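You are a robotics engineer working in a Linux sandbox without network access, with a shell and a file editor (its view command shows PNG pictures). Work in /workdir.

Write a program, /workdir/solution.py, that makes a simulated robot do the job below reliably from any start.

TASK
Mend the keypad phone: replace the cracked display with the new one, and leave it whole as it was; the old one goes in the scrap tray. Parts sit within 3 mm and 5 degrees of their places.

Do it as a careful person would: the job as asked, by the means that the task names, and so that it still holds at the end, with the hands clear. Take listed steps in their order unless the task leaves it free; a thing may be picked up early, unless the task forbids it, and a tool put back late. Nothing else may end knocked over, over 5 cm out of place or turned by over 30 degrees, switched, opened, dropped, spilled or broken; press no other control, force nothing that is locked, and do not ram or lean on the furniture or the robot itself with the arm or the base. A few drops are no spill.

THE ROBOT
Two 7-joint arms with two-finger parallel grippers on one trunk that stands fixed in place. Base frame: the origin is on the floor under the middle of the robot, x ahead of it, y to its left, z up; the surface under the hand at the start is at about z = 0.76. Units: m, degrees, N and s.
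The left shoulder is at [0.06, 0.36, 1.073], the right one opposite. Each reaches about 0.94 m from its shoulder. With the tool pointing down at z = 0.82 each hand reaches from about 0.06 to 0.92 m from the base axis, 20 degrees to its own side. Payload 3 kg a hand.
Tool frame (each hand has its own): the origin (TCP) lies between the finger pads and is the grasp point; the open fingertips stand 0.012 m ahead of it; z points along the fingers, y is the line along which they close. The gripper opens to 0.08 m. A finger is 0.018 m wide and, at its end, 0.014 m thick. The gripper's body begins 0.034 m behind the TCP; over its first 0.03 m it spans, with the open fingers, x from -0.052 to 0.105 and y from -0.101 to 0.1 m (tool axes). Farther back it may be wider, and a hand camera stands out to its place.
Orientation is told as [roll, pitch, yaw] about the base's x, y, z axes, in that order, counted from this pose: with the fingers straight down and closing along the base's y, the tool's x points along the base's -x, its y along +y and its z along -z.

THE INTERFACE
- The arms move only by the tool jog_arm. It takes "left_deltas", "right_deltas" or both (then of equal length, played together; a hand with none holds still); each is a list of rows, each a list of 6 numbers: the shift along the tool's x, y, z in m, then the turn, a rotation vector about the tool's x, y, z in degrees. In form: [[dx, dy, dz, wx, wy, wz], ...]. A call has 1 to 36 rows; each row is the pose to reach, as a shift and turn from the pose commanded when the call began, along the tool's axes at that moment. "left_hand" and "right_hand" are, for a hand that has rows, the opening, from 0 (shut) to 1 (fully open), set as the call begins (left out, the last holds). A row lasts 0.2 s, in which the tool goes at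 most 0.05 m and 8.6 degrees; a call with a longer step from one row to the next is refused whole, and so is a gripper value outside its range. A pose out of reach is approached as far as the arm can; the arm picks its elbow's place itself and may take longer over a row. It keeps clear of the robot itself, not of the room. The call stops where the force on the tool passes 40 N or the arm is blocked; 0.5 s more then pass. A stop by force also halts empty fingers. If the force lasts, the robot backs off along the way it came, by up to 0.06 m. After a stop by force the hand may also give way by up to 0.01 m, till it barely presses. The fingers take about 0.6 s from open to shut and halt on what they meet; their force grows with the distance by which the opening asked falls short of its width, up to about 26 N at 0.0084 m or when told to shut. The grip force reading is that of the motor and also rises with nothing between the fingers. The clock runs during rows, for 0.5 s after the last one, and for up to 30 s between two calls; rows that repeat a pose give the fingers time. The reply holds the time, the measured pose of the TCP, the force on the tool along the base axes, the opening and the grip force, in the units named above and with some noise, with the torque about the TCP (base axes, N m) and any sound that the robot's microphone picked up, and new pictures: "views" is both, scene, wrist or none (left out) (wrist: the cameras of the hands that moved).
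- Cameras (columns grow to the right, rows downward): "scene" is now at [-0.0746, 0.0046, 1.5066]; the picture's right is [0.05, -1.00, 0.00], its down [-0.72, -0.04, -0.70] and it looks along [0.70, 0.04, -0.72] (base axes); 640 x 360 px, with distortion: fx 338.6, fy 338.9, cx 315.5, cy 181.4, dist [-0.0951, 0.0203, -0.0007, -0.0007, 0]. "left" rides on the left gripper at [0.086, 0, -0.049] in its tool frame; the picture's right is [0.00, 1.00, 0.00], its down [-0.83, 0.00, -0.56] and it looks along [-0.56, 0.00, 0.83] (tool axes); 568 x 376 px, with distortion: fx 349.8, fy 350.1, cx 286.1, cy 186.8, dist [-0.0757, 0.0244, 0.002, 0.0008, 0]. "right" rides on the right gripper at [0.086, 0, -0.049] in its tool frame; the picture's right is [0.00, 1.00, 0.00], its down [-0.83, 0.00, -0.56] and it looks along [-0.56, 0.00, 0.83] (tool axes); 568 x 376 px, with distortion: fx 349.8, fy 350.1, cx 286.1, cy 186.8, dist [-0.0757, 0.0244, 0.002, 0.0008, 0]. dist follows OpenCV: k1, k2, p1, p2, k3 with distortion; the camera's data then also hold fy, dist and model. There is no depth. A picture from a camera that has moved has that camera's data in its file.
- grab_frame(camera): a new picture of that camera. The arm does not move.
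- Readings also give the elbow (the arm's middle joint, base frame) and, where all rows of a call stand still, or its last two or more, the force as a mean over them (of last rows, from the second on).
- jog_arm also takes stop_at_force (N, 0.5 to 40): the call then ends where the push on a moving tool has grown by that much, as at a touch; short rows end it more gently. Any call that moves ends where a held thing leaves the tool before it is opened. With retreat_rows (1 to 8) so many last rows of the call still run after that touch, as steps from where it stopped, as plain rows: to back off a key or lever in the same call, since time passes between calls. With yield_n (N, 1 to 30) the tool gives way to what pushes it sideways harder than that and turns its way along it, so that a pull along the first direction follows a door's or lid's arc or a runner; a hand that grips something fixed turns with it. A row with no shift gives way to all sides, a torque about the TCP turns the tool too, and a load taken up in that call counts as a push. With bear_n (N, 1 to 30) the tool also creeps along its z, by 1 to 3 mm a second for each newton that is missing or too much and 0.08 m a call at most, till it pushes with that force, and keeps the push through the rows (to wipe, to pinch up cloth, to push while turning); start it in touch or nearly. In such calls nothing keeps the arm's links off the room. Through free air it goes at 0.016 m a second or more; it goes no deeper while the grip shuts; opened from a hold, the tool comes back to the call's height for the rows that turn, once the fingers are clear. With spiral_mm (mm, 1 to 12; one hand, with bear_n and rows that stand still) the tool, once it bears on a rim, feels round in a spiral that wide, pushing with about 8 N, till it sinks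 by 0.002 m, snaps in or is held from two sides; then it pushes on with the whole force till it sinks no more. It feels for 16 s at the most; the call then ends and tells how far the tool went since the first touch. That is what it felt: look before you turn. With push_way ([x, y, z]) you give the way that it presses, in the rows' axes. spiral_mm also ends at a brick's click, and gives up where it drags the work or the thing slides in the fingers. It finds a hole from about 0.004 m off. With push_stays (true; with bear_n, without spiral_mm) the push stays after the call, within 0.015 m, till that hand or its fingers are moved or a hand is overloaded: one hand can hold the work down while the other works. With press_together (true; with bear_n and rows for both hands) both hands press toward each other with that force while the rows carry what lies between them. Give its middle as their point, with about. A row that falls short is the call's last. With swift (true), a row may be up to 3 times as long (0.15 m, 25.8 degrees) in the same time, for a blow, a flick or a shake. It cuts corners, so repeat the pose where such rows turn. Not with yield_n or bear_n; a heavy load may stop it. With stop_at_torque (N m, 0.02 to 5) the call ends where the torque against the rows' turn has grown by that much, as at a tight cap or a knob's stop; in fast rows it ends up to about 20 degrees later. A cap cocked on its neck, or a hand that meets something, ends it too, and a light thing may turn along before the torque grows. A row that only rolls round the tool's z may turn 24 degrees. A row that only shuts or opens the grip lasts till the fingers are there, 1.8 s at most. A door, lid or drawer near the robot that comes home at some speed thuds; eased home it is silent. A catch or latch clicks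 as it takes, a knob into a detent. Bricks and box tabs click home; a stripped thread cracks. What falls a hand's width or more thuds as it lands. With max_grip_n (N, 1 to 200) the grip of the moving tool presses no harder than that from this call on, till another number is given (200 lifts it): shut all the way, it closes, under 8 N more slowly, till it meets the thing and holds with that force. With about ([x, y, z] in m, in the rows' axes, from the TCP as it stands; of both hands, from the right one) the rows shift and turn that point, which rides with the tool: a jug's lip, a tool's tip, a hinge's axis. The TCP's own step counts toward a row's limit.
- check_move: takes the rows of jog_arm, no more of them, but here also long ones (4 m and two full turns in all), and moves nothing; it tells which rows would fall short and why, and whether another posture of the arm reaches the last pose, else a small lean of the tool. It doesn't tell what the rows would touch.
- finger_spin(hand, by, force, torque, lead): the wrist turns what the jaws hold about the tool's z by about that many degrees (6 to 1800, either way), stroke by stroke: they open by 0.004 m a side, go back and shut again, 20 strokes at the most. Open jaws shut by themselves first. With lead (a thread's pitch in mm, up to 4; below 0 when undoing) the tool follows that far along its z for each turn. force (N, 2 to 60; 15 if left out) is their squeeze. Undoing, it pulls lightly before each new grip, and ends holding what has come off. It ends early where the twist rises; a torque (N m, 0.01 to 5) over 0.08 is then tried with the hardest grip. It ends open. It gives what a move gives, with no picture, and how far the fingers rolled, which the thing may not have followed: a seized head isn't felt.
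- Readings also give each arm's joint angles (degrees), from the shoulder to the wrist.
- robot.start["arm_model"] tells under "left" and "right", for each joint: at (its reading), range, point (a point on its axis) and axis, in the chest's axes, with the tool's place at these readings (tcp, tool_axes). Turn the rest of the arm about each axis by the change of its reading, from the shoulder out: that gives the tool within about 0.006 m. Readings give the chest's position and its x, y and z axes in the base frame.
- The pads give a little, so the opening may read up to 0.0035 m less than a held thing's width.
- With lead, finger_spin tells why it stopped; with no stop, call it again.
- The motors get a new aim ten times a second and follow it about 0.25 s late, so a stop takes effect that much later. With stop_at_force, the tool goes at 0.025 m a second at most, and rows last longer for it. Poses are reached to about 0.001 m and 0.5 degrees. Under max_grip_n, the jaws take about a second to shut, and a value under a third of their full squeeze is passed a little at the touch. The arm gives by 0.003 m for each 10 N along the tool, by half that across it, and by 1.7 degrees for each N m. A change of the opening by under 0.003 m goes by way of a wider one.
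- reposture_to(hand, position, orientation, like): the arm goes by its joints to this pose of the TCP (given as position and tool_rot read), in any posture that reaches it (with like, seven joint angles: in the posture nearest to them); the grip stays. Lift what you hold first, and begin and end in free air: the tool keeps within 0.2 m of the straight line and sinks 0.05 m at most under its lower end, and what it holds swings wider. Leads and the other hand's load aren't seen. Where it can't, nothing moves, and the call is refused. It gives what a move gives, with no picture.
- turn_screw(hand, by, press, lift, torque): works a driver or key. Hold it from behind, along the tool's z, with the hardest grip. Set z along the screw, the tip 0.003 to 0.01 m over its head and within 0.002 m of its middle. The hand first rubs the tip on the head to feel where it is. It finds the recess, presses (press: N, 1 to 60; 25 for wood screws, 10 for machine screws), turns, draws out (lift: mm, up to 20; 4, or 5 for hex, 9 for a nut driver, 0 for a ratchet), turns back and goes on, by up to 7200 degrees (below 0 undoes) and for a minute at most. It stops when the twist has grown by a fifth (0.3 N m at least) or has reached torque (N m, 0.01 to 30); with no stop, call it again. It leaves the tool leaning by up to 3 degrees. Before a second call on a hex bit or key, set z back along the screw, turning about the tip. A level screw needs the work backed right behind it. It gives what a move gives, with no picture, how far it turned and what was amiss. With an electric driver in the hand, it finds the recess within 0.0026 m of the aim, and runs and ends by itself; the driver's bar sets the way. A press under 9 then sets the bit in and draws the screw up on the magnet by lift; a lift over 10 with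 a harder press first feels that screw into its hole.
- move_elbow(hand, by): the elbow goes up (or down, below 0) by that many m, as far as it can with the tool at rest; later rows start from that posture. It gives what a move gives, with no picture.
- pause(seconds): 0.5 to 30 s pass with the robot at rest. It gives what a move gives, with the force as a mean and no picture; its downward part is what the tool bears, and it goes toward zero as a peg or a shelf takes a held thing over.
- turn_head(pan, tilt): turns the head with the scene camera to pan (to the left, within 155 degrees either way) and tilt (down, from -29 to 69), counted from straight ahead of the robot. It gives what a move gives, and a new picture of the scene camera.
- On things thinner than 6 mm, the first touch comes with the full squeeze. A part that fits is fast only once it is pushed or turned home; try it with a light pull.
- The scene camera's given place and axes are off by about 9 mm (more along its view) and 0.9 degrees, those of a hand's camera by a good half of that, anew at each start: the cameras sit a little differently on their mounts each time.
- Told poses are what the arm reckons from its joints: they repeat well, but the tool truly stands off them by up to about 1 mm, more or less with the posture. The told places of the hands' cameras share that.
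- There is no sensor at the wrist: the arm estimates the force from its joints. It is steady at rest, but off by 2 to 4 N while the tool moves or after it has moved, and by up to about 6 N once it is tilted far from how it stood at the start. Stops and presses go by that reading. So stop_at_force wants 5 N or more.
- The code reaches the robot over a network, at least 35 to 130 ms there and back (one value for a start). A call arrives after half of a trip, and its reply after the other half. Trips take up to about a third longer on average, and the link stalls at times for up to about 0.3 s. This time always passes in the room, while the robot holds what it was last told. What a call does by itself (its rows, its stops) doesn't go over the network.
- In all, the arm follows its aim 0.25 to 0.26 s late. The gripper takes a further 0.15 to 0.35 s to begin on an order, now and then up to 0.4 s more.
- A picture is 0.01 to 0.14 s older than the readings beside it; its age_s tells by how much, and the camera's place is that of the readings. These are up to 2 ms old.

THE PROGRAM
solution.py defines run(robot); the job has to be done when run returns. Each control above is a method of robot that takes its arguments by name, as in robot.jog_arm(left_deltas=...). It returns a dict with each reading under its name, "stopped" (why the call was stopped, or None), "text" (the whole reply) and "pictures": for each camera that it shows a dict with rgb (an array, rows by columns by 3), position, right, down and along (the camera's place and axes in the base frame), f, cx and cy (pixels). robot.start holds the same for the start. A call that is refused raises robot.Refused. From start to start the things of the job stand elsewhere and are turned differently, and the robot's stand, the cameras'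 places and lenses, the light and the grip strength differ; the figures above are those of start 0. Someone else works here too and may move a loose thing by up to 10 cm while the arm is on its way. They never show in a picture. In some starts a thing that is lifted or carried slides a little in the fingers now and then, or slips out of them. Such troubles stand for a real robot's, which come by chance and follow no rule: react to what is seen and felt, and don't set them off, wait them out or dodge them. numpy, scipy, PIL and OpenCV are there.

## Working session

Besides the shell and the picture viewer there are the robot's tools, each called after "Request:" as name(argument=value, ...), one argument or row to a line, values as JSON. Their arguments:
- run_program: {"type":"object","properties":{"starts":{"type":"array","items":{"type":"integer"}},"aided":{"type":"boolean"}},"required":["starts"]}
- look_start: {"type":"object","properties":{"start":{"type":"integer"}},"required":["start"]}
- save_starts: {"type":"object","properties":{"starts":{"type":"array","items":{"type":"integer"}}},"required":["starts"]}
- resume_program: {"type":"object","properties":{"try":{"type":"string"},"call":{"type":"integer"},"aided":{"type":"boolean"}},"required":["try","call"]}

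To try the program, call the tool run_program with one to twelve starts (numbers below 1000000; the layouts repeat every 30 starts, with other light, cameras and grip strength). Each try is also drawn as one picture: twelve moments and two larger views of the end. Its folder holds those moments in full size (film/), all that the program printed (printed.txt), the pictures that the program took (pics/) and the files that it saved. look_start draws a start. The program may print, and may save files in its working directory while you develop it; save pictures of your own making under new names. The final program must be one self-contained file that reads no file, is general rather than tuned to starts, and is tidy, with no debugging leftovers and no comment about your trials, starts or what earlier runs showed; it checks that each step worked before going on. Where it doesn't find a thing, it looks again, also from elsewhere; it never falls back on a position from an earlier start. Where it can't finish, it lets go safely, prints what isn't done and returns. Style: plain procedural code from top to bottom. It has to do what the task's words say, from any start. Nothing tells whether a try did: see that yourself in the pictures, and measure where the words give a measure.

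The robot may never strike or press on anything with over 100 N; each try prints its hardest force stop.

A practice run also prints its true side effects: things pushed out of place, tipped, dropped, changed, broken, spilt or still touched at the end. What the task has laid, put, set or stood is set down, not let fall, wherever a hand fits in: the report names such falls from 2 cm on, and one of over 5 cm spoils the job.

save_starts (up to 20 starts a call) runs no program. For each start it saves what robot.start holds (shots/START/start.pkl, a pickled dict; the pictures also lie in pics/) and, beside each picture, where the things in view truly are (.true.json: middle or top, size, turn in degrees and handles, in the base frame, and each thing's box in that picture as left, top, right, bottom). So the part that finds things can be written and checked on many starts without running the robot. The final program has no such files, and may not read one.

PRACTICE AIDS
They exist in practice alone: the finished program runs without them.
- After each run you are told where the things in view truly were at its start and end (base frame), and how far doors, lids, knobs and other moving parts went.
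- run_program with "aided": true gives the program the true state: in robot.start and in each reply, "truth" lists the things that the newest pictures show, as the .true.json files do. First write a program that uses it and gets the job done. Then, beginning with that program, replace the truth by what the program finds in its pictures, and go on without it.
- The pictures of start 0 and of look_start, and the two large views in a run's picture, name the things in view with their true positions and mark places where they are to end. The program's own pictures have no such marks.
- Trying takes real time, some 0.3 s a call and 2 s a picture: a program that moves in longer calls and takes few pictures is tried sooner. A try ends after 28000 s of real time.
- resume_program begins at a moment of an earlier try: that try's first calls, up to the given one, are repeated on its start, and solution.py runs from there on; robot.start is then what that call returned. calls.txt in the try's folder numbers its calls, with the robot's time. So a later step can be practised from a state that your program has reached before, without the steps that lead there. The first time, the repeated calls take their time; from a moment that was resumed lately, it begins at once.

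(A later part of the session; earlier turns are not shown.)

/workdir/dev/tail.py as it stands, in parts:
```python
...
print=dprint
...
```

Request:
run_program(
  starts=[7,11,14,15,16,18],
  aided=true,
)

```text
start 7: the program ran to its end; ended at 520 s after 357 calls; force stops 0; side effects: none; picture: runs/017_start7/film.png
truly, at the start (base frame, m): new display middle [0.66, 0.092, 0.776], turned -81.0 degrees; steel bezel middle [0.762, 0.195, 0.794], turned -90.0 degrees; keypad middle [0.71, 0.195, 0.796], turned -90.0 degrees; phone chassis middle [0.74, 0.195, 0.786], turned -90.0 degrees; front shell middle [0.74, 0.195, 0.794], turned -90.0 degrees; torch bumper middle [0.801, 0.195, 0.795], turned -90.0 degrees; plain bumper middle [0.678, 0.195, 0.794], turned -90.0 degrees; cracked display middle [0.766, 0.195, 0.793], turned -90.0 degrees; scrap top [0.675, -0.071, 0.764], turned -68.0 degrees; scrap tray middle [0.675, -0.071, 0.77], turned -68.0 degrees; leaflet middle [0.782, 0.573, 0.862], turned -80.0 degrees; display rest middle [0.66, 0.092, 0.766], turned -81.0 degrees; charging plug middle [0.723, -0.18, 0.763], turned -90.0 degrees; charging cable middle [0.691, -0.263, 0.763]
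truly, at the end (base frame, m): new display middle [0.766, 0.195, 0.793], turned -90.0 degrees; keypad middle [0.71, 0.195, 0.796], turned -90.0 degrees; front shell middle [0.74, 0.195, 0.794], turned -90.0 degrees; torch bumper middle [0.801, 0.195, 0.795], turned -91.0 degrees; plain bumper middle [0.678, 0.195, 0.794], turned -90.0 degrees; cracked display middle [0.677, -0.071, 0.766], turned -68.0 degrees; scrap top [0.675, -0.071, 0.764], turned -68.0 degrees; charging cable middle [0.691, -0.263, 0.763]; leaflet middle [0.782, 0.573, 0.862], turned -80.0 degrees; bench charger middle [0.79, -0.41, 0.777], turned -90.0 degrees; charging plug middle [0.723, -0.18, 0.763], turned -90.0 degrees
truly, parts that move: warming plate key slides from 0 (shut) to 2 (open) mm: -0 at the start, -0 to -0 on the way, -0 at the end
cpu 32 t 519.6 OK ['front shell: it slipped out of the fingers', 'bezel: it slipped out of the fingers', 'bezel: the fingers got no hold of it', 'keypad: it was not where it had been', 'torch bumper: it slipped out of the fingers']

start 11: the program ran to its end; ended at 497 s after 325 calls; force stops 0; side effects: none; picture: runs/017_start11/film.png
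truly, at the start (base frame, m): new display middle [0.765, -0.039, 0.776], turned -87.0 degrees; steel bezel middle [0.762, 0.095, 0.794], turned -90.0 degrees; keypad middle [0.71, 0.095, 0.796], turned -90.0 degrees; phone chassis middle [0.74, 0.095, 0.786], turned -90.0 degrees; front shell middle [0.74, 0.095, 0.794], turned -90.0 degrees; torch bumper middle [0.801, 0.095, 0.795], turned -90.0 degrees; plain bumper middle [0.678, 0.095, 0.794], turned -90.0 degrees; cracked display middle [0.766, 0.095, 0.793], turned -90.0 degrees; scrap top [0.617, -0.104, 0.764], turned -116.0 degrees; scrap tray middle [0.617, -0.104, 0.77], turned -116.0 degrees; charging plug middle [0.723, -0.28, 0.763], turned -90.0 degrees; charging cable middle [0.691, -0.363, 0.763]; phone with a flat battery middle [0.85, -0.21, 0.764], turned 90.0 degrees; display rest middle [0.765, -0.039, 0.766], turned -87.0 degrees; spare battery middle [0.865, -0.14, 0.763], turned -90.0 degrees; spare battery middle [0.865, -0.075, 0.763], turned -90.0 degrees
truly, at the end (base frame, m): new display middle [0.766, 0.095, 0.793], turned -90.0 degrees; steel bezel middle [0.762, 0.094, 0.794], turned -90.0 degrees; keypad middle [0.71, 0.095, 0.796], turned -90.0 degrees; front shell middle [0.74, 0.095, 0.794], turned -90.0 degrees; torch bumper middle [0.801, 0.095, 0.795], turned -90.0 degrees; plain bumper middle [0.678, 0.095, 0.794], turned -90.0 degrees; cracked display middle [0.619, -0.105, 0.766], turned -116.0 degrees; scrap top [0.617, -0.104, 0.764], turned -116.0 degrees; charging cable middle [0.691, -0.363, 0.763]; leaflet middle [0.78, 0.503, 0.862], turned -93.0 degrees; charging plug middle [0.723, -0.28, 0.763], turned -90.0 degrees; scrap tray middle [0.617, -0.104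, 0.77], turned -116.0 degrees; bench charger middle [0.79, -0.51, 0.777], turned -90.0 degrees
cpu 30 t 496.9 OK ['torch bumper: it slipped out of the fingers', 'front shell: it slipped out of the fingers', 'keypad: it slipped out of the fingers', 'bezel: it slipped out of the fingers']

start 14: the program ran to its end; ended at 547 s after 368 calls; force stops 0; side effects: none; picture: runs/017_start14/film.png
truly, at the start (base frame, m): new display middle [0.651, 0.042, 0.776], turned -81.0 degrees; steel bezel middle [0.762, 0.145, 0.794], turned -90.0 degrees; keypad middle [0.71, 0.145, 0.796], turned -90.0 degrees; phone chassis middle [0.74, 0.145, 0.786], turned -90.0 degrees; front shell middle [0.74, 0.145, 0.794], turned -90.0 degrees; torch bumper middle [0.801, 0.145, 0.795], turned -90.0 degrees; plain bumper middle [0.678, 0.145, 0.794], turned -90.0 degrees; cracked display middle [0.766, 0.145, 0.793], turned -90.0 degrees; scrap top [0.653, -0.107, 0.764], turned -75.0 degrees; scrap tray middle [0.653, -0.107, 0.77], turned -75.0 degrees; charging plug middle [0.723, -0.23, 0.763], turned -90.0 degrees; charging cable middle [0.691, -0.313, 0.763]; display rest middle [0.651, 0.042, 0.766], turned -81.0 degrees; phone with a flat battery middle [0.85, -0.16, 0.764], turned 90.0 degrees
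truly, at the end (base frame, m): new display middle [0.766, 0.145, 0.793], turned -90.0 degrees; steel bezel middle [0.762, 0.144, 0.794], turned -90.0 degrees; keypad middle [0.71, 0.144, 0.796], turned -90.0 degrees; front shell middle [0.74, 0.145, 0.794], turned -90.0 degrees; torch bumper middle [0.801, 0.145, 0.795], turned -90.0 degrees; plain bumper middle [0.678, 0.145, 0.794], turned -90.0 degrees; cracked display middle [0.655, -0.106, 0.766], turned -75.0 degrees; scrap top [0.653, -0.107, 0.764], turned -75.0 degrees; charging cable middle [0.691, -0.313, 0.763]; leaflet middle [0.779, 0.503, 0.862], turned -88.0 degrees; charging plug middle [0.723, -0.23, 0.763], turned -90.0 degrees; bench charger middle [0.79, -0.46, 0.777], turned -90.0 degrees; scrap tray middle [0.653, -0.107, 0.77], turned -75.0 degrees
cpu 35 t 546.5 OK ['bezel: it slipped out of the fingers', 'cracked display: it slipped out of the fingers', 'torch bumper: it slipped out of the fingers', 'plain bumper: it slipped out of the fingers']

start 15: the program ran to its end; ended at 605 s after 390 calls; force stops 0; side effects: none; picture: runs/017_start15/film.png
truly, at the start (base frame, m): new display middle [0.675, 0.011, 0.776], turned -108.0 degrees; steel bezel middle [0.762, 0.145, 0.794], turned -90.0 degrees; keypad middle [0.71, 0.145, 0.796], turned -90.0 degrees; phone chassis middle [0.74, 0.145, 0.786], turned -90.0 degrees; front shell middle [0.74, 0.145, 0.794], turned -90.0 degrees; torch bumper middle [0.801, 0.145, 0.795], turned -90.0 degrees; plain bumper middle [0.678, 0.145, 0.794], turned -90.0 degrees; cracked display middle [0.766, 0.145, 0.793], turned -90.0 degrees; scrap top [0.66, -0.133, 0.764], turned -119.0 degrees; charging cable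 middle [0.691, -0.313, 0.763]; charging plug middle [0.723, -0.23, 0.763], turned -90.0 degrees; scrap tray middle [0.66, -0.133, 0.77], turned -119.0 degrees; phone with a flat battery middle [0.85, -0.16, 0.764], turned 90.0 degrees; display rest middle [0.675, 0.011, 0.766], turned -108.0 degrees; bench charger middle [0.79, -0.46, 0.777], turned -90.0 degrees; spare battery middle [0.865, -0.09, 0.763], turned -90.0 degrees
truly, at the end (base frame, m): new display middle [0.766, 0.145, 0.793], turned -90.0 degrees; steel bezel middle [0.762, 0.145, 0.794], turned -90.0 degrees; keypad middle [0.71, 0.145, 0.796], turned -90.0 degrees; front shell middle [0.74, 0.145, 0.794], turned -90.0 degrees; torch bumper middle [0.801, 0.145, 0.795], turned -90.0 degrees; plain bumper middle [0.678, 0.145, 0.794], turned -90.0 degrees; cracked display middle [0.661, -0.133, 0.766], turned -119.0 degrees; scrap top [0.66, -0.133, 0.764], turned -119.0 degrees; charging cable middle [0.691, -0.313, 0.763]; charging plug middle [0.723, -0.23, 0.763], turned -90.0 degrees; leaflet middle [0.797, 0.526, 0.862], turned -89.0 degrees; bench charger middle [0.79, -0.46, 0.777], turned -90.0 degrees; scrap tray middle [0.66, -0.133, 0.77], turned -119.0 degrees
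cpu 33 t 604.7 OK ['front shell: it slipped out of the fingers', 'keypad: it slipped out of the fingers', 'bezel: it was moved while the hand came down', 'bezel: it slipped out of the fingers', 'bezel: the fingers got no hold of it', 'bezel: the fingers got no hold of it', 'bezel: the fingers got no hold of it', 'bezel: the fingers got no hold of it']

start 16: the program ran to its end; ended at 591 s after 381 calls; force stops 0; side effects: none; picture: runs/017_start16/film.png
truly, at the start (base frame, m): new display middle [0.757, 0.015, 0.776], turned -75.0 degrees; keypad middle [0.76, 0.145, 0.796], turned -90.0 degrees; phone chassis middle [0.79, 0.145, 0.786], turned -90.0 degrees; front shell middle [0.79, 0.145, 0.794], turned -90.0 degrees; torch bumper middle [0.851, 0.145, 0.795], turned -90.0 degrees; plain bumper middle [0.728, 0.145, 0.794], turned -90.0 degrees; cracked display middle [0.816, 0.145, 0.793], turned -90.0 degrees; scrap top [0.721, -0.126, 0.764], turned -80.0 degrees; scrap tray middle [0.721, -0.126, 0.77], turned -80.0 degrees; display rest middle [0.757, 0.015, 0.766], turned -75.0 degrees; charging plug middle [0.773, -0.23, 0.763], turned -90.0 degrees; charging cable middle [0.741, -0.313, 0.763]; leaflet middle [0.832, 0.48, 0.862], turned -90.0 degrees
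truly, at the end (base frame, m): new display middle [0.816, 0.144, 0.793], turned -90.0 degrees; steel bezel middle [0.812, 0.145, 0.794], turned -90.0 degrees; keypad middle [0.76, 0.145, 0.796], turned -90.0 degrees; front shell middle [0.79, 0.145, 0.794], turned -90.0 degrees; torch bumper middle [0.851, 0.145, 0.795], turned -90.0 degrees; plain bumper middle [0.728, 0.145, 0.794], turned -90.0 degrees; cracked display middle [0.723, -0.125, 0.766], turned -80.0 degrees; scrap top [0.721, -0.126, 0.764], turned -80.0 degrees; charging cable middle [0.741, -0.313, 0.763]; leaflet middle [0.832, 0.48, 0.862], turned -90.0 degrees; charging plug middle [0.773, -0.23, 0.763], turned -90.0 degrees
cpu 37 t 590.6 OK ['bezel: it slipped out of the fingers', 'cracked display: it slipped out of the fingers', 'cracked display: the fingers got no hold of it', 'cracked display: it was not where it had been', 'new display: it slipped out of the fingers', 'torch bumper: it slipped out of the fingers']

start 18: the program ran to its end; ended at 482 s after 339 calls; force stops 0; side effects: none; picture: runs/017_start18/film.png
truly, at the start (base frame, m): new display middle [0.7, 0.002, 0.776], turned -77.0 degrees; steel bezel middle [0.762, 0.145, 0.794], turned -90.0 degrees; keypad middle [0.71, 0.145, 0.796], turned -90.0 degrees; phone chassis middle [0.74, 0.145, 0.786], turned -90.0 degrees; front shell middle [0.74, 0.145, 0.794], turned -90.0 degrees; torch bumper middle [0.801, 0.145, 0.795], turned -90.0 degrees; plain bumper middle [0.678, 0.145, 0.794], turned -90.0 degrees; cracked display middle [0.766, 0.145, 0.793], turned -90.0 degrees; scrap top [0.699, -0.138, 0.764], turned -88.0 degrees; charging plug middle [0.723, -0.23, 0.763], turned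 -90.0 degrees; scrap tray middle [0.699, -0.138, 0.77], turned -88.0 degrees; charging cable middle [0.691, -0.313, 0.763]; phone with a flat battery middle [0.85, -0.16, 0.764], turned 90.0 degrees; display rest middle [0.7, 0.002, 0.766], turned -77.0 degrees; spare battery middle [0.865, -0.09, 0.763], turned -90.0 degrees; bench charger middle [0.79, -0.46, 0.777], turned -90.0 degrees
truly, at the end (base frame, m): new display middle [0.766, 0.145, 0.793], turned -90.0 degrees; steel bezel middle [0.762, 0.145, 0.794], turned -90.0 degrees; keypad middle [0.71, 0.144, 0.796], turned -90.0 degrees; front shell middle [0.74, 0.145, 0.794], turned -90.0 degrees; torch bumper middle [0.801, 0.145, 0.795], turned -90.0 degrees; plain bumper middle [0.678, 0.145, 0.794], turned -90.0 degrees; cracked display middle [0.701, -0.138, 0.766], turned -88.0 degrees; scrap top [0.699, -0.138, 0.764], turned -88.0 degrees; charging cable middle [0.691, -0.313, 0.763]; leaflet middle [0.793, 0.489, 0.862], turned -86.0 degrees; charging plug middle [0.723, -0.23, 0.763], turned -90.0 degrees; bench charger middle [0.79, -0.46, 0.777], turned -90.0 degrees; scrap tray middle [0.699, -0.138, 0.77], turned -88.0 degrees
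truly, parts that move: warming plate key slides from 0 (shut) to 2 (open) mm: -0 at the start, -0 to -0 on the way, -0 at the end
cpu 30 t 482.0 OK ['plain bumper: it slipped out of the fingers', 'keypad: it slipped out of the fingers', 'keypad: it slipped out of the fingers']
```

```bash
cd /workdir; cp dev/job.py dev/job_v3.py; cp dev/vis.py dev/vis_v3.py; for s in 7 11 14 15 16 18; do echo "## $s"; grep -A3 TESTDROP runs/017_start$s/trace.txt | grep -E "TESTDROP|near" | cut -c1-170; done
```

```text
## 7
[70 t111.0 p26] TESTDROP ('front shell', 'out') [-150.6, 30.8, 31.1, -0.1, 0.0, -0.1]
[78 t122.2 p28]   near front shell [581.6, 231.9, 760.9, -0.0, 0.0, 3.9] [0.91, 0.91, 0.91, 0.91] TRUE [582.0, 232.0, 760.0] yaw 4.0 tilt 0
[159 t233.8 p52] TESTDROP ('bezel', 'in') [-112.1, -35.2, 36.1, -0.2, -0.0, 0.1]
[167 t245.1 p54]   near bezel [621.7, 156.2, 760.3, -0.0, 0.0, 9.3] [0.98, 0.98] TRUE [621.0, 156.0, 760.0] yaw 9.0 tilt 0
[297 t427.9 p90] TESTDROP ('torch bumper', 'in') [-150.0, 10.2, 14.1, -0.1, 0.0, -0.1]
[305 t443.0 p92]   near torch bumper [590.8, 203.3, 760.4, -0.0, -0.0, 0.3] [0.9, 0.9, 0.64, 0.54] TRUE [591.0, 203.0, 760.0] yaw 0.0 tilt 0
## 11
[70 t122.1 p26] TESTDROP ('front shell', 'out') [-88.0, -0.3, 47.3, 0.1, -0.1, -0.0]
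[78 t134.8 p28]   near front shell [644.7, 95.1, 782.0, -0.2, -17.8, 0.1] [0.85, 0.85, 0.85, 0.85] TRUE [644.0, 95.0, 760.0] yaw 0.0 tilt 19
[105 t176.2 p36] TESTDROP ('keypad', 'out') [-63.3, 0.1, 41.5, 0.1, -0.1, -0.2]
[113 t188.6 p38]   near keypad [674.2, 95.9, 788.3, 0.5, 11.2, -0.0] [0.67, 0.65] TRUE [676.0, 95.0, 783.0] yaw 0.0 tilt 21
## 14
[102 t162.9 p36] TESTDROP ('bezel', 'out') [-155.1, 40.9, 14.0, -0.0, 0.0, -0.0]
[110 t175.4 p38]   near bezel [586.6, 184.2, 760.1, -0.0, 0.0, 0.0] [0.99, 0.99] TRUE [586.0, 185.0, 760.0] yaw 0.0 tilt 0
[121 t190.4 p41] TESTDROP ('cracked display', 'out') [-2.6, -59.2, 39.2, -1.3, 0.1, 3.6]
[129 t201.9 p43]   near cracked display [744.2, 72.8, 762.4, 10.1, 0.2, 15.4] [0.95, 0.95, 0.95] TRUE [744.0, 73.0, 760.0] yaw 15.0 tilt 11
## 15
[70 t114.9 p26] TESTDROP ('front shell', 'out') [-40.7, 0.0, 47.2, 0.0, 0.0, -0.1]
[78 t126.7 p28]   near front shell [699.9, 144.7, 793.1, -0.5, -3.2, 0.3] [0.92, 0.92, 0.92, 0.91] TRUE [699.0, 145.0, 790.0] yaw 0.0 tilt 3
[105 t168.8 p36] TESTDROP ('keypad', 'out') [-151.7, 28.5, 14.0, -0.0, -0.0, 0.0]
[113 t180.5 p38]   near keypad [589.6, 173.3, 759.9, -0.0, -0.0, 0.2] [0.87, 0.87] TRUE [589.0, 173.0, 760.0] yaw 0.0 tilt 0
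[189 t292.5 p62] TESTDROP ('bezel', 'in') [-73.8, 0.4, 38.8, -0.1, -0.0, 0.1]
[197 t304.3 p64]   near bezel [645.5, 141.5, 779.2, 2.8, -22.1, -7.1] [0.98, 0.98] TRUE [644.0, 142.0, 764.0] yaw -7.0 tilt 23
## 16
[194 t318.8 p64] TESTDROP ('new display', 'in') [-28.6, -116.2, 22.0, -0.0, 0.0, 13.5]
[202 t332.2 p66]   near new display [757.4, 51.1, 763.9, -11.8, 2.4, 25.9] [0.94, 0.94, 0.94] TRUE [756.0, 53.0, 760.0] yaw 26.0 tilt 11
[321 t494.8 p98] TESTDROP ('torch bumper', 'in') [-150.0, 34.0, 14.1, -0.2, 0.0, 0.2]
[329 t511.8 p100]   near torch bumper [641.5, 177.6, 761.2, -0.0, 0.0, -0.6] [0.93, 0.93, 0.93, 0.66] TRUE [641.0, 179.0, 760.0] yaw 0.0 tilt 0
## 18
[38 t59.7 p16] TESTDROP ('plain bumper', 'out') [-155.2, 39.7, 14.1, -0.1, 0.0, 0.0]
[46 t75.5 p18]   near plain bumper [586.0, 184.4, 760.0, -0.0, -0.0, 0.1] [0.99, 0.99, 0.99, 0.98] TRUE [586.0, 184.0, 760.0] yaw 0.0 tilt 0
[89 t141.7 p31] TESTDROP ('keypad', 'out') [-116.3, 0.8, 33.7, -0.1, -0.0, -0.2]
[97 t154.9 p33]   near keypad [623.3, 150.0, 769.6, 2.4, -23.0, 13.4] [0.92, 0.92] TRUE [621.0, 149.0, 760.0] yaw 12.0 tilt 22
[203 t298.5 p63] TESTDROP ('keypad', 'in') [-83.5, 0.4, 38.7, -0.0, 0.0, 0.1]
[211 t309.2 p65]   near keypad [658.3, 144.4, 784.3, -0.2, -15.1, -0.2] [0.82, 0.81] TRUE [657.0, 144.0, 778.0] yaw 0.0 tilt 15
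```

```bash
cd /workdir; awk '/TESTDROP \(.bezel/{f=1} f{print; n++} n>48{exit}' runs/017_start15/trace.txt | cut -c1-190
```

```text
[189 t292.5 p62] TESTDROP ('bezel', 'in') [-73.8, 0.4, 38.8, -0.1, -0.0, 0.1]
[195 t300.8 p63]   anywhere bezel [645.2, 141.4, 779.6, 2.4, -20.9, -7.4] [0.97, 0.92, 0.62, 0.6] TRUE [644.0, 142.0, 764.0] yaw -7.0 tilt 23
[197 t304.3 p64]   near bezel [645.5, 141.5, 779.2, 2.8, -22.1, -7.1] [0.98, 0.98] TRUE [644.0, 142.0, 764.0] yaw -7.0 tilt 23
[197 t304.3 p64] bezel: it slipped out of the fingers
[197 t304.3 p64] ===== bezel bench
[199 t307.4 p65]   near bezel [645.3, 141.4, 778.8, 2.7, -22.7, -7.1] [0.96, 0.96] TRUE [644.0, 142.0, 764.0] yaw -7.0 tilt 23
[202 t311.2 p66]   near bezel [645.4, 141.9, 778.8, 3.1, -23.1, -6.9] [0.94, 0.94, 0.93, 0.67] TRUE [644.0, 142.0, 764.0] yaw -7.0 tilt 23
[206 t316.2 p67]   near bezel [645.5, 141.5, 778.8, 2.7, -22.8, -7.1] [0.94, 0.94] TRUE [644.0, 142.0, 764.0] yaw -7.0 tilt 23
[206 t316.2 p67]   slide bezel [-42.0, -42.0, 0.0] from [-95.8, -3.2, 17.8, 2.7, -22.8, -7.2]
[213 t331.0 p68]   anywhere bezel [645.9, 137.8, 775.0, 11.3, -15.0, -7.8] [0.84, 0.66, 0.55, 0.5] TRUE [644.0, 137.0, 761.0] yaw -10.0 tilt 23
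[215 t335.0 p69]   near bezel [645.0, 137.1, 777.8, 9.6, -20.7, -9.5] [0.97, 0.97] TRUE [644.0, 137.0, 761.0] yaw -10.0 tilt 23
[215 t335.0 p69] bezel: the fingers got no hold of it
[215 t335.0 p69] ===== bezel bench
[217 t337.9 p70]   near bezel [644.8, 137.5, 777.5, 9.0, -21.3, -9.7] [0.91, 0.91] TRUE [644.0, 137.0, 761.0] yaw -10.0 tilt 23
[220 t341.8 p71]   near bezel [644.9, 137.6, 777.4, 9.3, -21.3, -9.5] [0.89, 0.89, 0.66] TRUE [644.0, 137.0, 761.0] yaw -10.0 tilt 23
[224 t346.9 p72]   near bezel [644.9, 137.5, 777.3, 8.2, -21.5, -10.1] [0.9, 0.9] TRUE [644.0, 137.0, 761.0] yaw -10.0 tilt 23
[224 t346.9 p72]   slide bezel [-42.0, -42.0, 0.0] from [-96.3, -7.2, 16.4, 8.2, -21.5, -10.2]
[231 t362.2 p73]   anywhere bezel [642.4, 133.6, 779.5, 7.6, -19.6, -13.3] [0.96, 0.85, 0.67, 0.62] TRUE [644.0, 134.0, 760.0] yaw -13.0 tilt 24
[233 t366.1 p74]   near bezel [644.5, 133.9, 777.5, 10.5, -20.6, -12.4] [0.97, 0.97] TRUE [644.0, 134.0, 760.0] yaw -13.0 tilt 24
[233 t366.1 p74] bezel: the fingers got no hold of it
[233 t366.1 p74] ===== bezel bench
[235 t369.2 p75]   near bezel [644.4, 134.2, 776.9, 9.9, -21.4, -12.8] [0.85, 0.85] TRUE [644.0, 134.0, 760.0] yaw -13.0 tilt 24
[238 t373.1 p76]   near bezel [644.6, 134.4, 777.1, 10.4, -22.3, -12.5] [0.92, 0.92] TRUE [644.0, 134.0, 760.0] yaw -13.0 tilt 24
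[242 t378.2 p77]   near bezel [644.4, 134.4, 776.9, 9.6, -21.5, -12.9] [0.88, 0.88] TRUE [644.0, 134.0, 760.0] yaw -13.0 tilt 24
[242 t378.2 p77]   slide bezel [-42.0, -42.0, 0.0] from [-96.8, -10.3, 16.0, 9.6, -21.5, -13.0]
[249 t394.1 p78]   anywhere bezel [635.0, 114.6, 775.8, 18.1, -12.3, -24.6] [0.95, 0.95, 0.72, 0.66] TRUE [636.0, 115.0, 758.0] yaw -25.0 tilt 24
[251 t397.9 p79]   near bezel [636.5, 115.3, 774.3, 20.1, -13.1, -24.3] [0.94, 0.94] TRUE [636.0, 115.0, 758.0] yaw -25.0 tilt 24
[251 t397.9 p79] bezel: the fingers got no hold of it
[251 t397.9 p79] ===== bezel bench
[253 t401.3 p80]   near bezel [636.6, 115.5, 773.9, 19.6, -13.8, -24.4] [0.91, 0.91] TRUE [636.0, 115.0, 758.0] yaw -25.0 tilt 24
[256 t404.7 p81]   near bezel [636.6, 115.6, 774.0, 19.6, -13.8, -24.3] [0.91, 0.91] TRUE [636.0, 115.0, 758.0] yaw -25.0 tilt 24
[256 t404.7 p81]   slide bezel [-52.0, -30.0, 0.0] from [-104.7, -29.1, 13.1, 19.6, -13.8, -24.4]
[263 t421.2 p82]   anywhere bezel [602.7, 95.2, 761.2, -0.6, 0.1, -21.0] [0.98, 0.66, 0.54, 0.48] TRUE [603.0, 96.0, 760.0] yaw -21.0 tilt 0
[265 t424.9 p83]   near bezel [603.4, 95.3, 760.0, -0.0, -0.0, -21.0] [0.99, 0.99] TRUE [603.0, 96.0, 760.0] yaw -21.0 tilt 0
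[265 t424.9 p83] bezel: the fingers got no hold of it
[265 t424.9 p83] done: bezel to its bench
[267 t428.7 p84]   near new display [765.4, 145.8, 790.4, -0.0, 0.0, -0.1] [0.98, 0.98, 0.44] TRUE [765.0, 145.0, 791.0] yaw 0.0 tilt 0
[267 t428.7 p84]   seated? new display True [0.0, 0.4, -0.2, -0.0, 0.0, -0.1]
[267 t428.7 p84] ===== bezel seat
[269 t432.3 p85]   near bezel [603.1, 95.6, 759.8, -0.0, -0.0, -21.0] [0.98, 0.98] TRUE [603.0, 96.0, 760.0] yaw -21.0 tilt 0
[272 t435.7 p86]   near bezel [602.8, 95.9, 759.9, -0.0, -0.0, -21.0] [0.97, 0.97] TRUE [603.0, 96.0, 760.0] yaw -21.0 tilt 0
[277 t441.9 p87]   held bezel [-0.5, 0.0, -12.9, -0.6, -0.1, -0.1] [0.82] at [602.1, 95.5, 774.0, -0.4, -0.0, -21.0] TRUE [602.0, 96.0, 774.0] yaw -21.0 tilt 0
[279 t445.3 p88]   held bezel [-0.8, -0.0, -12.8, -0.6, -0.1, -0.1] [0.75] at [766.0, 144.5, 802.8, -0.1, -0.2, -0.3] TRUE [766.0, 144.0, 802.0] yaw 0.0 tilt 0
[282 t449.6 p88]   lower bezel 0.2
[285 t452.7 p89]   held bezel [-0.5, -0.0, -12.9, -0.5, -0.1, -0.1] [0.87] at [766.4, 144.8, 792.2, 0.2, -0.0, 0.1] TRUE [766.0, 145.0, 792.0] yaw 0.0 tilt 0
[288 t456.1 p90]   near bezel [766.5, 145.0, 792.2, -0.0, -0.0, 0.1] [0.99, 0.99] TRUE [766.0, 145.0, 792.0] yaw 0.0 tilt 0
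[288 t456.1 p90]   seated? bezel True [0.7, -0.4, 0.3, -0.0, -0.0, 0.1]
[288 t456.1 p90] done: bezel to its seat
[288 t456.1 p90] ===== keypad seat
```

```bash
cd /workdir; sed -n '201,212p' runs/017_start15/moves.txt | cut -c1-210; cd dev; python3 show.py 017_start15 64 65 66 69 79 80 raw sc=1 cols=3
```

```text
200 t308.4 bring/bring/pick/grasp left [0.6451, 0.1402, 0.8269] [2.9, -0.1, -7.2] F[0.6, 0.2, 0.8] gap 0.0561  
201 t310.2 bring/bring/pick/grasp left [0.6458, 0.1407, 0.7967] [2.8, -0.1, -7.1] F[-1.2, -0.4, 2.1] gap 0.0561  
202 t311.2 bring/bring/pick/grasp left [0.6457, 0.1408, 0.7968] [2.8, -0.1, -7.1] F[-0.9, -0.5, 2.4] gap 0.0561  
203 t312.8 bring/bring/pick/grasp left [0.6457, 0.1406, 0.7954] [2.9, -0.1, -7.1] F[-1.9, 0.0, 1.6] gap 0.0561 TOUCH 
204 t314.0 bring/bring/pick left [0.6453, 0.1405, 0.8299] [2.8, -0.1, -7.1] F[0.3, 0.2, 0.8] gap 0.0561  
205 t315.2 bring/bring/pick/inspect/inspect/travel left [0.6455, 0.1406, 0.8298] [3.3, 0.1, -7.1] F[-0.3, 0.1, 0.6] gap 0.0561  
206 t316.2 bring/bring/pick/inspect/inspect left [0.6455, 0.1406, 0.8299] [3.3, 0.0, -7.1] F[-0.4, 0.0, 0.7] gap 0.0561  
207 t318.7 bring/bring/pick/drag/travel left [0.6374, 0.1387, 0.8301] [0.0, -0.1, -7.2] F[-0.9, -0.8, 0.8] gap 0.0  
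208 t320.0 bring/bring/pick/drag left [0.6375, 0.1387, 0.8135] [0.0, -0.1, -7.2] F[-1.0, -0.5, 1.1] gap 0.0  
209 t322.3 bring/bring/pick/drag left [0.6374, 0.1385, 0.7931] [0.1, -0.1, -7.2] F[-0.9, -0.8, 1.1] gap 0.0 TOUCH 
210 t326.9 bring/bring/pick/drag left [0.5962, 0.0978, 0.7726] [0.1, -0.2, -7.1] F[-0.3, 3.9, 4.9] gap 0.0  
211 t328.0 bring/bring/pick/drag left [0.5943, 0.0963, 0.8276] [0.0, -0.1, -7.2] F[-2.4, 0.7, 0.9] gap 0.0  
```

View /workdir/m1.png

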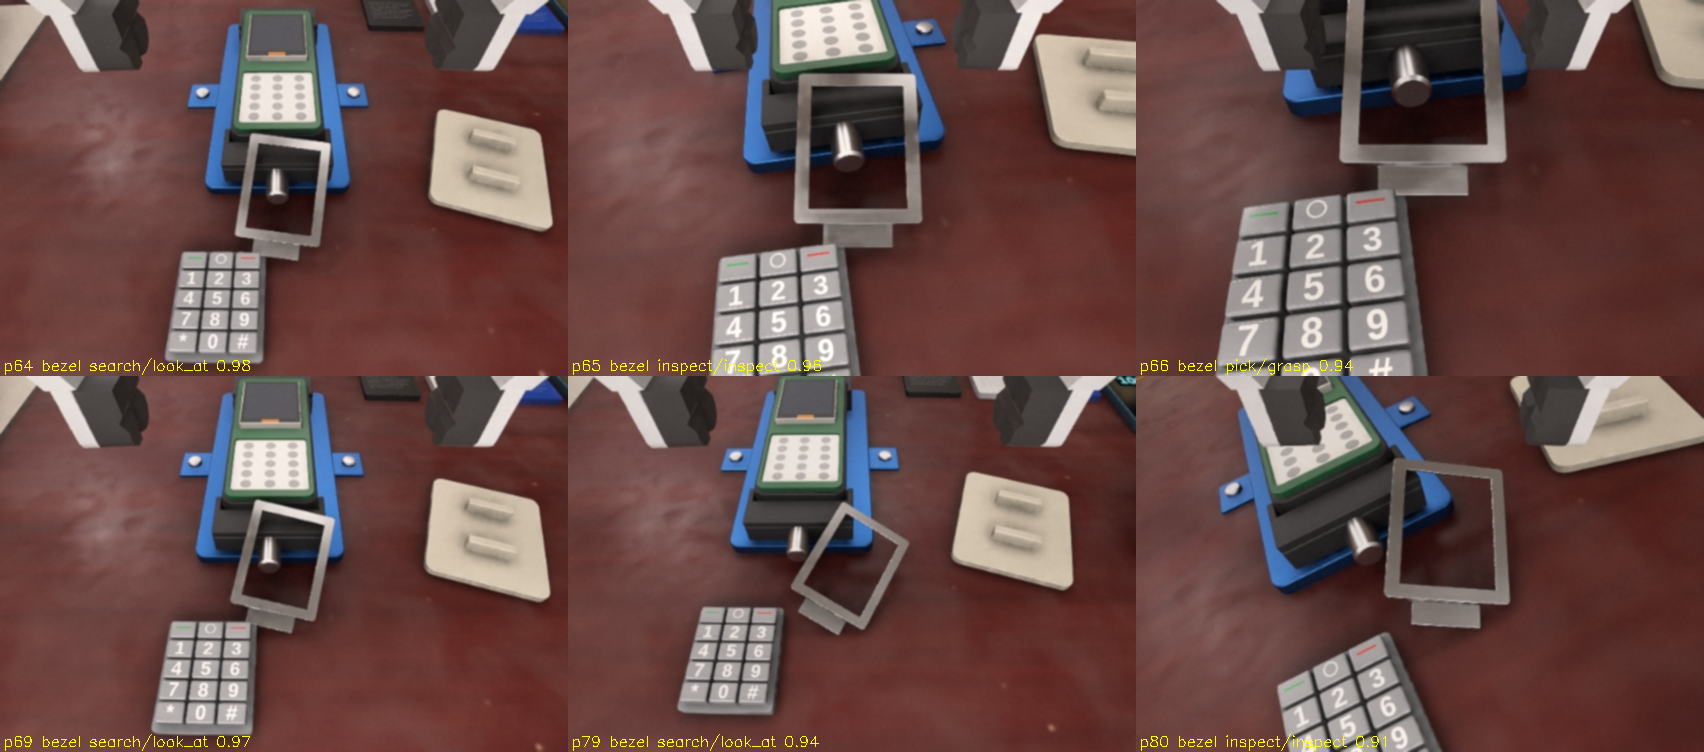

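```bash
cd /workdir; grep -B12 -A2 "keypad: it was not" runs/017_start7/trace.txt | cut -c1-180; echo; awk '/bezel: it slipped/{f=1} f{print; n++} n>26{exit}' runs/017_start16/trace.txt | cut -c1-180; grep -B4 -A1 "bezel: it slipped" runs/017_start16/trace.txt | cut -c1-180
```

```text
[206 t305.5 p65]   lower bezel 2.8
[209 t308.4 p66]   held bezel [-0.1, -0.0, -12.5, -0.2, 0.1, -0.2] [0.76] at [766.9, 195.7, 794.3, 0.1, -0.0, 0.4] TRUE [766.0, 195.0, 794.0] yaw 0.0 tilt 0
[211 t310.5 p67]   held bezel [-0.7, 0.0, -12.1, -0.2, 0.1, -0.4] [0.73] at [766.1, 195.5, 804.3, 0.1, -0.0, 0.2] TRUE [766.0, 195.0, 803.0] yaw 0.0 tilt 0
[218 t317.9 p67]   lower bezel 0.7
[221 t320.8 p68]   held bezel [-0.2, -0.0, -12.4, -0.3, 0.1, -0.1] [0.87] at [766.3, 196.0, 792.6, -0.1, -0.0, 0.5] TRUE [766.0, 195.0, 792.0] yaw 0.0 tilt 0
[224 t324.0 p69]   near bezel [766.3, 195.9, 792.3, -0.0, -0.0, 0.6] [0.99, 0.99] TRUE [766.0, 195.0, 792.0] yaw 0.0 tilt 0
[224 t324.0 p69]   seated? bezel True [0.5, 0.1, 0.0, -0.0, -0.0, 0.6]
[224 t324.0 p69] done: bezel to its seat
[224 t324.0 p69] ===== keypad seat
[226 t328.0 p70]   near keypad None [0.11, 0.02] TRUE [622.0, 407.0, 760.0] yaw 0.0 tilt 0
[228 t331.1 p71]   anywhere keypad [622.2, 407.4, 760.7, 1.3, 0.2, 0.6] [0.94, 0.8, 0.32, 0.31] TRUE [622.0, 407.0, 760.0] yaw 0.0 tilt 0
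[230 t334.9 p72]   near keypad [622.9, 407.3, 760.1, -0.0, -0.0, 0.3] [0.85, 0.85, 0.85] TRUE [622.0, 407.0, 760.0] yaw 0.0 tilt 0
[230 t334.9 p72] keypad: it was not where it had been
[230 t334.9 p72] done: keypad to its bench
[232 t339.3 p73]   near bezel [766.3, 195.8, 792.5, -0.0, -0.0, 0.5] [0.98, 0.98] TRUE [766.0, 195.0, 792.0] yaw 0.0 tilt 0

[106 t167.7 p38] bezel: it slipped out of the fingers
[106 t167.7 p38] ===== bezel bench
[108 t170.7 p39]   near bezel [816.0, 144.5, 793.0, -0.0, -0.0, -0.2] [1.0, 1.0] TRUE [816.0, 145.0, 792.0] yaw 0.0 tilt 0
[111 t173.8 p40]   near bezel [816.3, 144.5, 792.9, -0.0, -0.0, -0.2] [1.0, 1.0] TRUE [816.0, 145.0, 792.0] yaw 0.0 tilt 0
[116 t180.1 p41]   held bezel [-1.2, 0.0, -12.0, 0.1, 0.1, -0.2] [0.71] at [815.0, 143.8, 807.8, 0.1, -0.0, -0.3] TRUE [815.0, 145.0, 807.0] yaw 0.0 tilt 0
[116 t180.1 p41]   spot [-0.16, 0.08] 326
[118 t184.2 p42]   held bezel [-0.9, 0.0, -12.2, 0.2, 0.1, -0.1] [0.83] at [631.8, 223.8, 776.3, 0.2, -0.0, -0.2] TRUE [632.0, 225.0, 775.0] yaw 0.0 tilt 0
[119 t187.0 p42]   lower bezel -1.2
[122 t190.5 p43]   near bezel [631.3, 223.3, 760.9, -0.0, -0.0, -0.2] [0.98, 0.98] TRUE [631.0, 224.0, 760.0] yaw 0.0 tilt 0
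[122 t190.5 p43] done: bezel to its bench
[122 t190.5 p43] ===== cracked display tray
[124 t194.2 p44]   near cracked display [815.8, 144.1, 791.0, 0.0, -0.0, -0.1] [0.97, 0.4] TRUE [816.0, 145.0, 791.0] yaw 0.0 tilt 0
[127 t197.4 p45]   near cracked display [815.3, 144.1, 791.5, 0.0, -0.0, -0.1] [0.96, 0.96, 0.51] TRUE [816.0, 145.0, 791.0] yaw 0.0 tilt 0
[132 t203.9 p46]   held cracked display [-0.5, -0.0, -13.9, 0.1, 0.1, -0.1] [0.83] at [815.2, 144.4, 813.3, -0.0, 0.0, -0.1] TRUE [815.0, 145.0, 812.0] yaw 0.0 tilt 0
[132 t203.9 p46]   spot [-0.165, -0.01] 326
[133 t206.2 p46]    * bring/lay_on_bench/carry stopped in row 8 (left hand): the held thing left the tool; the commanded pose is now the  []
[136 t210.6 p47]   anywhere cracked display [721.9, 139.6, 787.9, -1.5, -21.5, -2.6] [0.88, 0.87, 0.87, 0.87] TRUE [718.0, 141.0, 780.0] yaw -2.0 tilt 19
[138 t216.6 p48]   near cracked display [720.5, 140.0, 788.5, 0.4, -20.9, -1.5] [0.9, 0.9] TRUE [718.0, 141.0, 780.0] yaw -2.0 tilt 19
[138 t216.6 p48] cracked display: it slipped out of the fingers
[138 t216.6 p48] ===== cracked display tray
[140 t219.6 p49]   near cracked display [719.2, 139.9, 789.6, 0.4, -20.1, -1.6] [0.98, 0.98] TRUE [718.0, 141.0, 780.0] yaw -2.0 tilt 19
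[143 t223.1 p50]   near cracked display [718.9, 140.1, 790.0, 0.2, -20.4, -1.7] [0.94, 0.94] TRUE [718.0, 141.0, 780.0] yaw -2.0 tilt 19
[147 t228.1 p51]   near cracked display [719.1, 140.2, 789.7, 0.4, -19.9, -1.6] [0.97, 0.97] TRUE [718.0, 141.0, 780.0] yaw -2.0 tilt 19
[147 t228.1 p51]   slide cracked display [-87.0, -23.0, 0.0] from [-72.2, -3.5, 27.7, 0.4, -19.9, -1.5]
[154 t245.1 p52]   anywhere cracked display [645.8, 120.9, 758.7, 1.6, 0.8, 17.2] [0.9, 0.77, 0.49, 0.44] TRUE [644.0, 122.0, 760.0] yaw 17.0 tilt 0
[156 t248.9 p53]   near cracked display [645.3, 120.8, 759.2, 0.0, 0.0, 17.1] [0.93, 0.93] TRUE [644.0, 122.0, 760.0] yaw 17.0 tilt 0
[156 t248.9 p53] cracked display: the fingers got no hold of it
[96 t154.1 p35]   near bezel [815.8, 144.1, 792.9, 0.0, -0.0, -0.1] [1.0, 1.0] TRUE [816.0, 145.0, 792.0] yaw 0.0 tilt 0
[101 t160.1 p36]    * bring/pick/see_held stopped in row 1 (left hand): the held thing left the tool; the commanded pose is now the  []
[104 t164.3 p37]   anywhere bezel [815.4, 144.1, 793.8, -0.4, -1.9, -0.2] [0.96, 0.73, 0.67, 0.56] TRUE [816.0, 145.0, 792.0] yaw 0.0 tilt 0
[106 t167.7 p38]   near bezel [816.2, 144.6, 793.2, -0.0, -0.0, -0.1] [0.99, 0.99, 0.97] TRUE [816.0, 145.0, 792.0] yaw 0.0 tilt 0
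[106 t167.7 p38] bezel: it slipped out of the fingers
[106 t167.7 p38] ===== bezel bench
```

```bash
cd /workdir; grep -A9 "TESTDROP ('bezel" runs/017_start7/trace.txt | cut -c1-180; grep -h "seated?" runs/017_*/trace.txt | sed 's/.*seated? //' | sort | awk '{k=$1" "$2; if ($1=="bezel"||$1=="keypad") k=$1; a[k]=a[k]" | "$0} END{for(k in a) print a[k]}' | sed 's/\(front shell\|new display\|plain bumper\|torch bumper\|bezel\|keypad\) True//2g' | cut -c1-900
```

```text
[159 t233.8 p52] TESTDROP ('bezel', 'in') [-112.1, -35.2, 36.1, -0.2, -0.0, 0.1]
[165 t241.4 p53]   anywhere bezel [621.9, 156.1, 760.3, -0.4, 0.2, 9.2] [0.99, 0.73, 0.49, 0.49] TRUE [621.0, 156.0, 760.0] yaw 9.0 tilt 0
[167 t245.1 p54]   near bezel [621.7, 156.2, 760.3, -0.0, 0.0, 9.3] [0.98, 0.98] TRUE [621.0, 156.0, 760.0] yaw 9.0 tilt 0
[167 t245.1 p54] bezel: it slipped out of the fingers
[167 t245.1 p54] done: bezel to its bench
[169 t248.8 p55]   near new display [765.8, 195.7, 791.2, -0.0, -0.0, 0.2] [0.98, 0.98] TRUE [766.0, 195.0, 791.0] yaw 0.0 tilt 0
[169 t248.8 p55]   seated? new display True [0.4, -0.0, 0.2, -0.0, -0.0, 0.2]
[169 t248.8 p55] ===== bezel seat
[171 t251.9 p56]   near bezel [621.9, 156.5, 760.3, -0.0, -0.0, 9.2] [0.97, 0.97] TRUE [621.0, 156.0, 760.0] yaw 9.0 tilt 0
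[174 t255.2 p57]   near bezel [621.9, 156.7, 760.2, -0.0, -0.0, 9.2] [0.98, 0.98, 0.76] TRUE [621.0, 156.0, 760.0] yaw 9.0 tilt 0
 | front shell True [-0.0, 0.1, 0.3, -0.0, 0.0, 0.1] |  [-0.0, 0.1, 0.5, -0.0, -0.0, -0.5] |  [-0.0, 0.1, 0.7, -0.0, 0.0, 0.0] |  [-0.1, 0.1, 0.5, -0.0, 0.0, 0.1] |  [0.0, 0.2, 0.7, -0.0, -0.0, -0.4] |  [0.1, -0.0, 0.3, -0.0, -0.0, 0.1] |  [0.1, -0.2, 0.2, -0.0, -0.0, 0.4] |  [0.1, -0.5, 0.1, -0.0, -0.0, 0.4] |  [0.2, -0.2, 0.1, 0.0, -0.0, -0.2] |  [0.2, -0.2, 0.3, -0.0, -0.0, 0.4] |  [0.3, 0.2, -0.1, -0.0, -0.0, 0.0] |  [0.4, -0.2, -0.1, -0.0, -0.0, 0.4] |  [0.6, -0.1, -0.6, -0.0, -0.0, -0.3] |  [0.6, -0.1, 0.2, -0.0, -0.0, -0.2] |  [0.8, -0.1, -0.3, 0.0, -0.0, -0.0] |  [0.9, -0.2, -0.7, 0.0, -0.0, 0.1]
 | bezel True [0.2, 0.0, 0.2, -0.0, -0.0, 0.2] |  [0.3, -0.1, 0.3, -0.0, -0.0, 0.2] |  [0.5, 0.0, 0.2, -0.0, -0.0, 0.6] |  [0.5, 0.1, 0.0, -0.0, -0.0, 0.6] |  [0.7, -0.4, 0.3, -0.0, -0.0, 0.1] |  [0.8, -0.9, 0.2, -0.0, -0.0, 0.0] |  [0.9, 0.4, 0.5, -0.0, -0.0, 0.4] |  [1.0, -0.6, 0.1, -0.0, -0.0, -0.0]
 | plain bumper True [-0.0, -0.1, -0.2, -0.0, 0.0, 0.3] |  [-0.0, -0.1, 0.1, -0.0, 0.0, 0.4] |  [-0.1, -0.1, 0.0, -0.0, 0.0, 0.1] |  [-0.2, 0.1, 0.1, -0.0, -0.0, 0.5] |  [0.0, 0.1, -0.2, 0.0, 0.0, 0.1] |  [0.1, -0.0, -0.2, -0.0, 0.0, 0.2] |  [0.1, -0.0, 0.1, -0.0, -0.0, 0.6] |  [0.1, -0.1, 0.1, -0.0, 0.0, 0.4] |  [0.2, -0.4, -0.1, 0.0, 0.0, 0.6] |  [0.2, 0.1, -0.2, 0.0, 0.0, 0.1] |  [0.3, -0.3, 0.0, -0.0, -0.0, 0.5] |  [0.4, -0.1, -0.3, -0.0, 0.0, 0.4]
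 | torch bumper True [-0.0, -0.1, -0.0, -0.0, 0.0, 0.1] |  [-0.0, -0.2, -0.3, -0.0, -0.0, 0.6] |  [-0.1, -0.0, -0.1, -0.0, 0.0, 0.5] |  [-0.1, -0.1, 0.3, -0.0, -0.0, -0.2] |  [-0.1, -0.3, -0.1, -0.0, -0.0, 0.5] |  [-0.1, 0.2, -0.1, -0.0, -0.0, 0.2] |  [-0.1, 0.2, 0.0, -0.0, -0.0, 0.0] |  [-0.2, -0.2, -0.1, -0.0, -0.0, -0.1] |  [-0.2, -0.2, -0.1, -0.0, 0.0, -0.1] |  [0.0, -0.2, -0.1, -0.0, 0.0, 0.1] |  [0.1, -0.1, -0.3, -0.0, 0.0, -0.3] |  [0.2, -0.3, -0.3, -0.0, 0.0, 0.0] |  [0.2, 0.0, -0.2, -0.0, 0.0, 0.2]
 | keypad True [0.5, -0.0, -0.5, 0.0, -0.0, 0.6] |  [0.5, -0.1, -0.2, -0.0, -0.0, 0.1] |  [1.1, -0.5, -0.5, -0.0, -0.0, 0.1] |  [1.1, 0.3, -0.2, -0.0, -0.0, 0.1] |  [1.3, -0.2, -0.5, -0.0, -0.0, 0.1] |  [1.4, -0.3, -0.7, -0.0, -0.0, 0.7]
 | new display True [-0.2, 0.3, -0.0, -0.0, -0.0, -0.0] |  [0.0, 0.4, -0.2, -0.0, 0.0, -0.1] |  [0.1, -0.2, 0.1, -0.0, -0.0, 0.0] |  [0.1, 0.1, -0.0, -0.0, -0.0, 0.0] |  [0.2, -0.0, -0.5, -0.0, -0.0, -0.0] |  [0.4, -0.0, 0.2, -0.0, -0.0, 0.2] |  [0.6, -0.5, 0.0, -0.0, -0.0, -0.0] |  [0.7, -0.1, 0.2, -0.0, -0.0, 0.2] |  [0.7, 0.2, 0.3, -0.0, -0.0, 0.2] |  [1.0, 0.2, -0.1, 0.0, 0.0, -0.1]
```

```bash
cd /workdir; grep -h "shut_on/set_fingers" runs/017_*/moves.txt | awk '{for(i=1;i<=NF;i++) if($i=="gap") print $(i+1)}' | sort -n | awk '{k=sprintf("%.4f",$1); c[k]++} END{for(k in c) print k":"c[k]}' | sort | tr '\n' ' '; echo; sed -n '142,146p' runs/017_start16/moves.txt | cut -c1-160; python3 - <<'EOF'
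import cv2,glob
im=cv2.imread('/workdir/start0/pics/000_left.png'); print(im.shape)
f=sorted(glob.glob('/workdir/runs/017_start16/pics/*'))[:12]; print(f)
EOF
cd dev; python3 show.py 017_start16 5 8 raw sc=1.5 cols=2
```

```text
0.0387:5 0.0388:9 0.0389:1 0.0390:2 0.0425:3 0.0426:3 0.0427:9 0.0428:2 0.0429:3 0.0430:3 0.0431:3 0.0432:4 0.0434:1 0.0435:1 0.0530:5 0.0532:3 0.0533:3 0.0534:2 0.0538:1 0.0584:7 0.0585:7 0.0586:14 
141 t220.6 bring/bring/pick/grasp left [0.7195, 0.14, 0.8324] [0.5, 0.2, -1.6] F[-1.3, -1.0, -1.4] gap 0.052  
142 t222.1 bring/bring/pick/grasp left [0.7188, 0.1405, 0.8088] [0.5, 0.1, -1.7] F[0.2, -0.1, 0.1] gap 0.052  
143 t223.1 bring/bring/pick/grasp left [0.7188, 0.1405, 0.809] [0.5, 0.1, -1.6] F[0.3, 0.1, -0.2] gap 0.052  
144 t224.7 bring/bring/pick/grasp left [0.7198, 0.14, 0.8048] [0.6, 0.2, -1.6] F[0.2, -0.5, 1.6] gap 0.052 TOUCH 
145 t225.9 bring/bring/pick left [0.719, 0.1399, 0.834] [0.5, 0.1, -1.6] F[0.0, -0.8, -0.5] gap 0.052  
(376, 568, 3)
['/workdir/runs/017_start16/pics/000_left.json', '/workdir/runs/017_start16/pics/000_left.png', '/workdir/runs/017_start16/pics/000_right.json', '/workdir/runs/017_start16/pics/000_right.png', '/workdir/runs/017_start16/pics/000_scene.json', '/workdir/runs/017_start16/pics/000_scene.png', '/workdir/runs/017_start16/pics/004_left.json', '/workdir/runs/017_start16/pics/004_left.png', '/workdir/runs/017_start16/pics/007_left.json', '/workdir/runs/017_start16/pics/007_left.png', '/workdir/runs/017_start16/pics/009_right.json', '/workdir/runs/017_start16/pics/009_right.png']
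```

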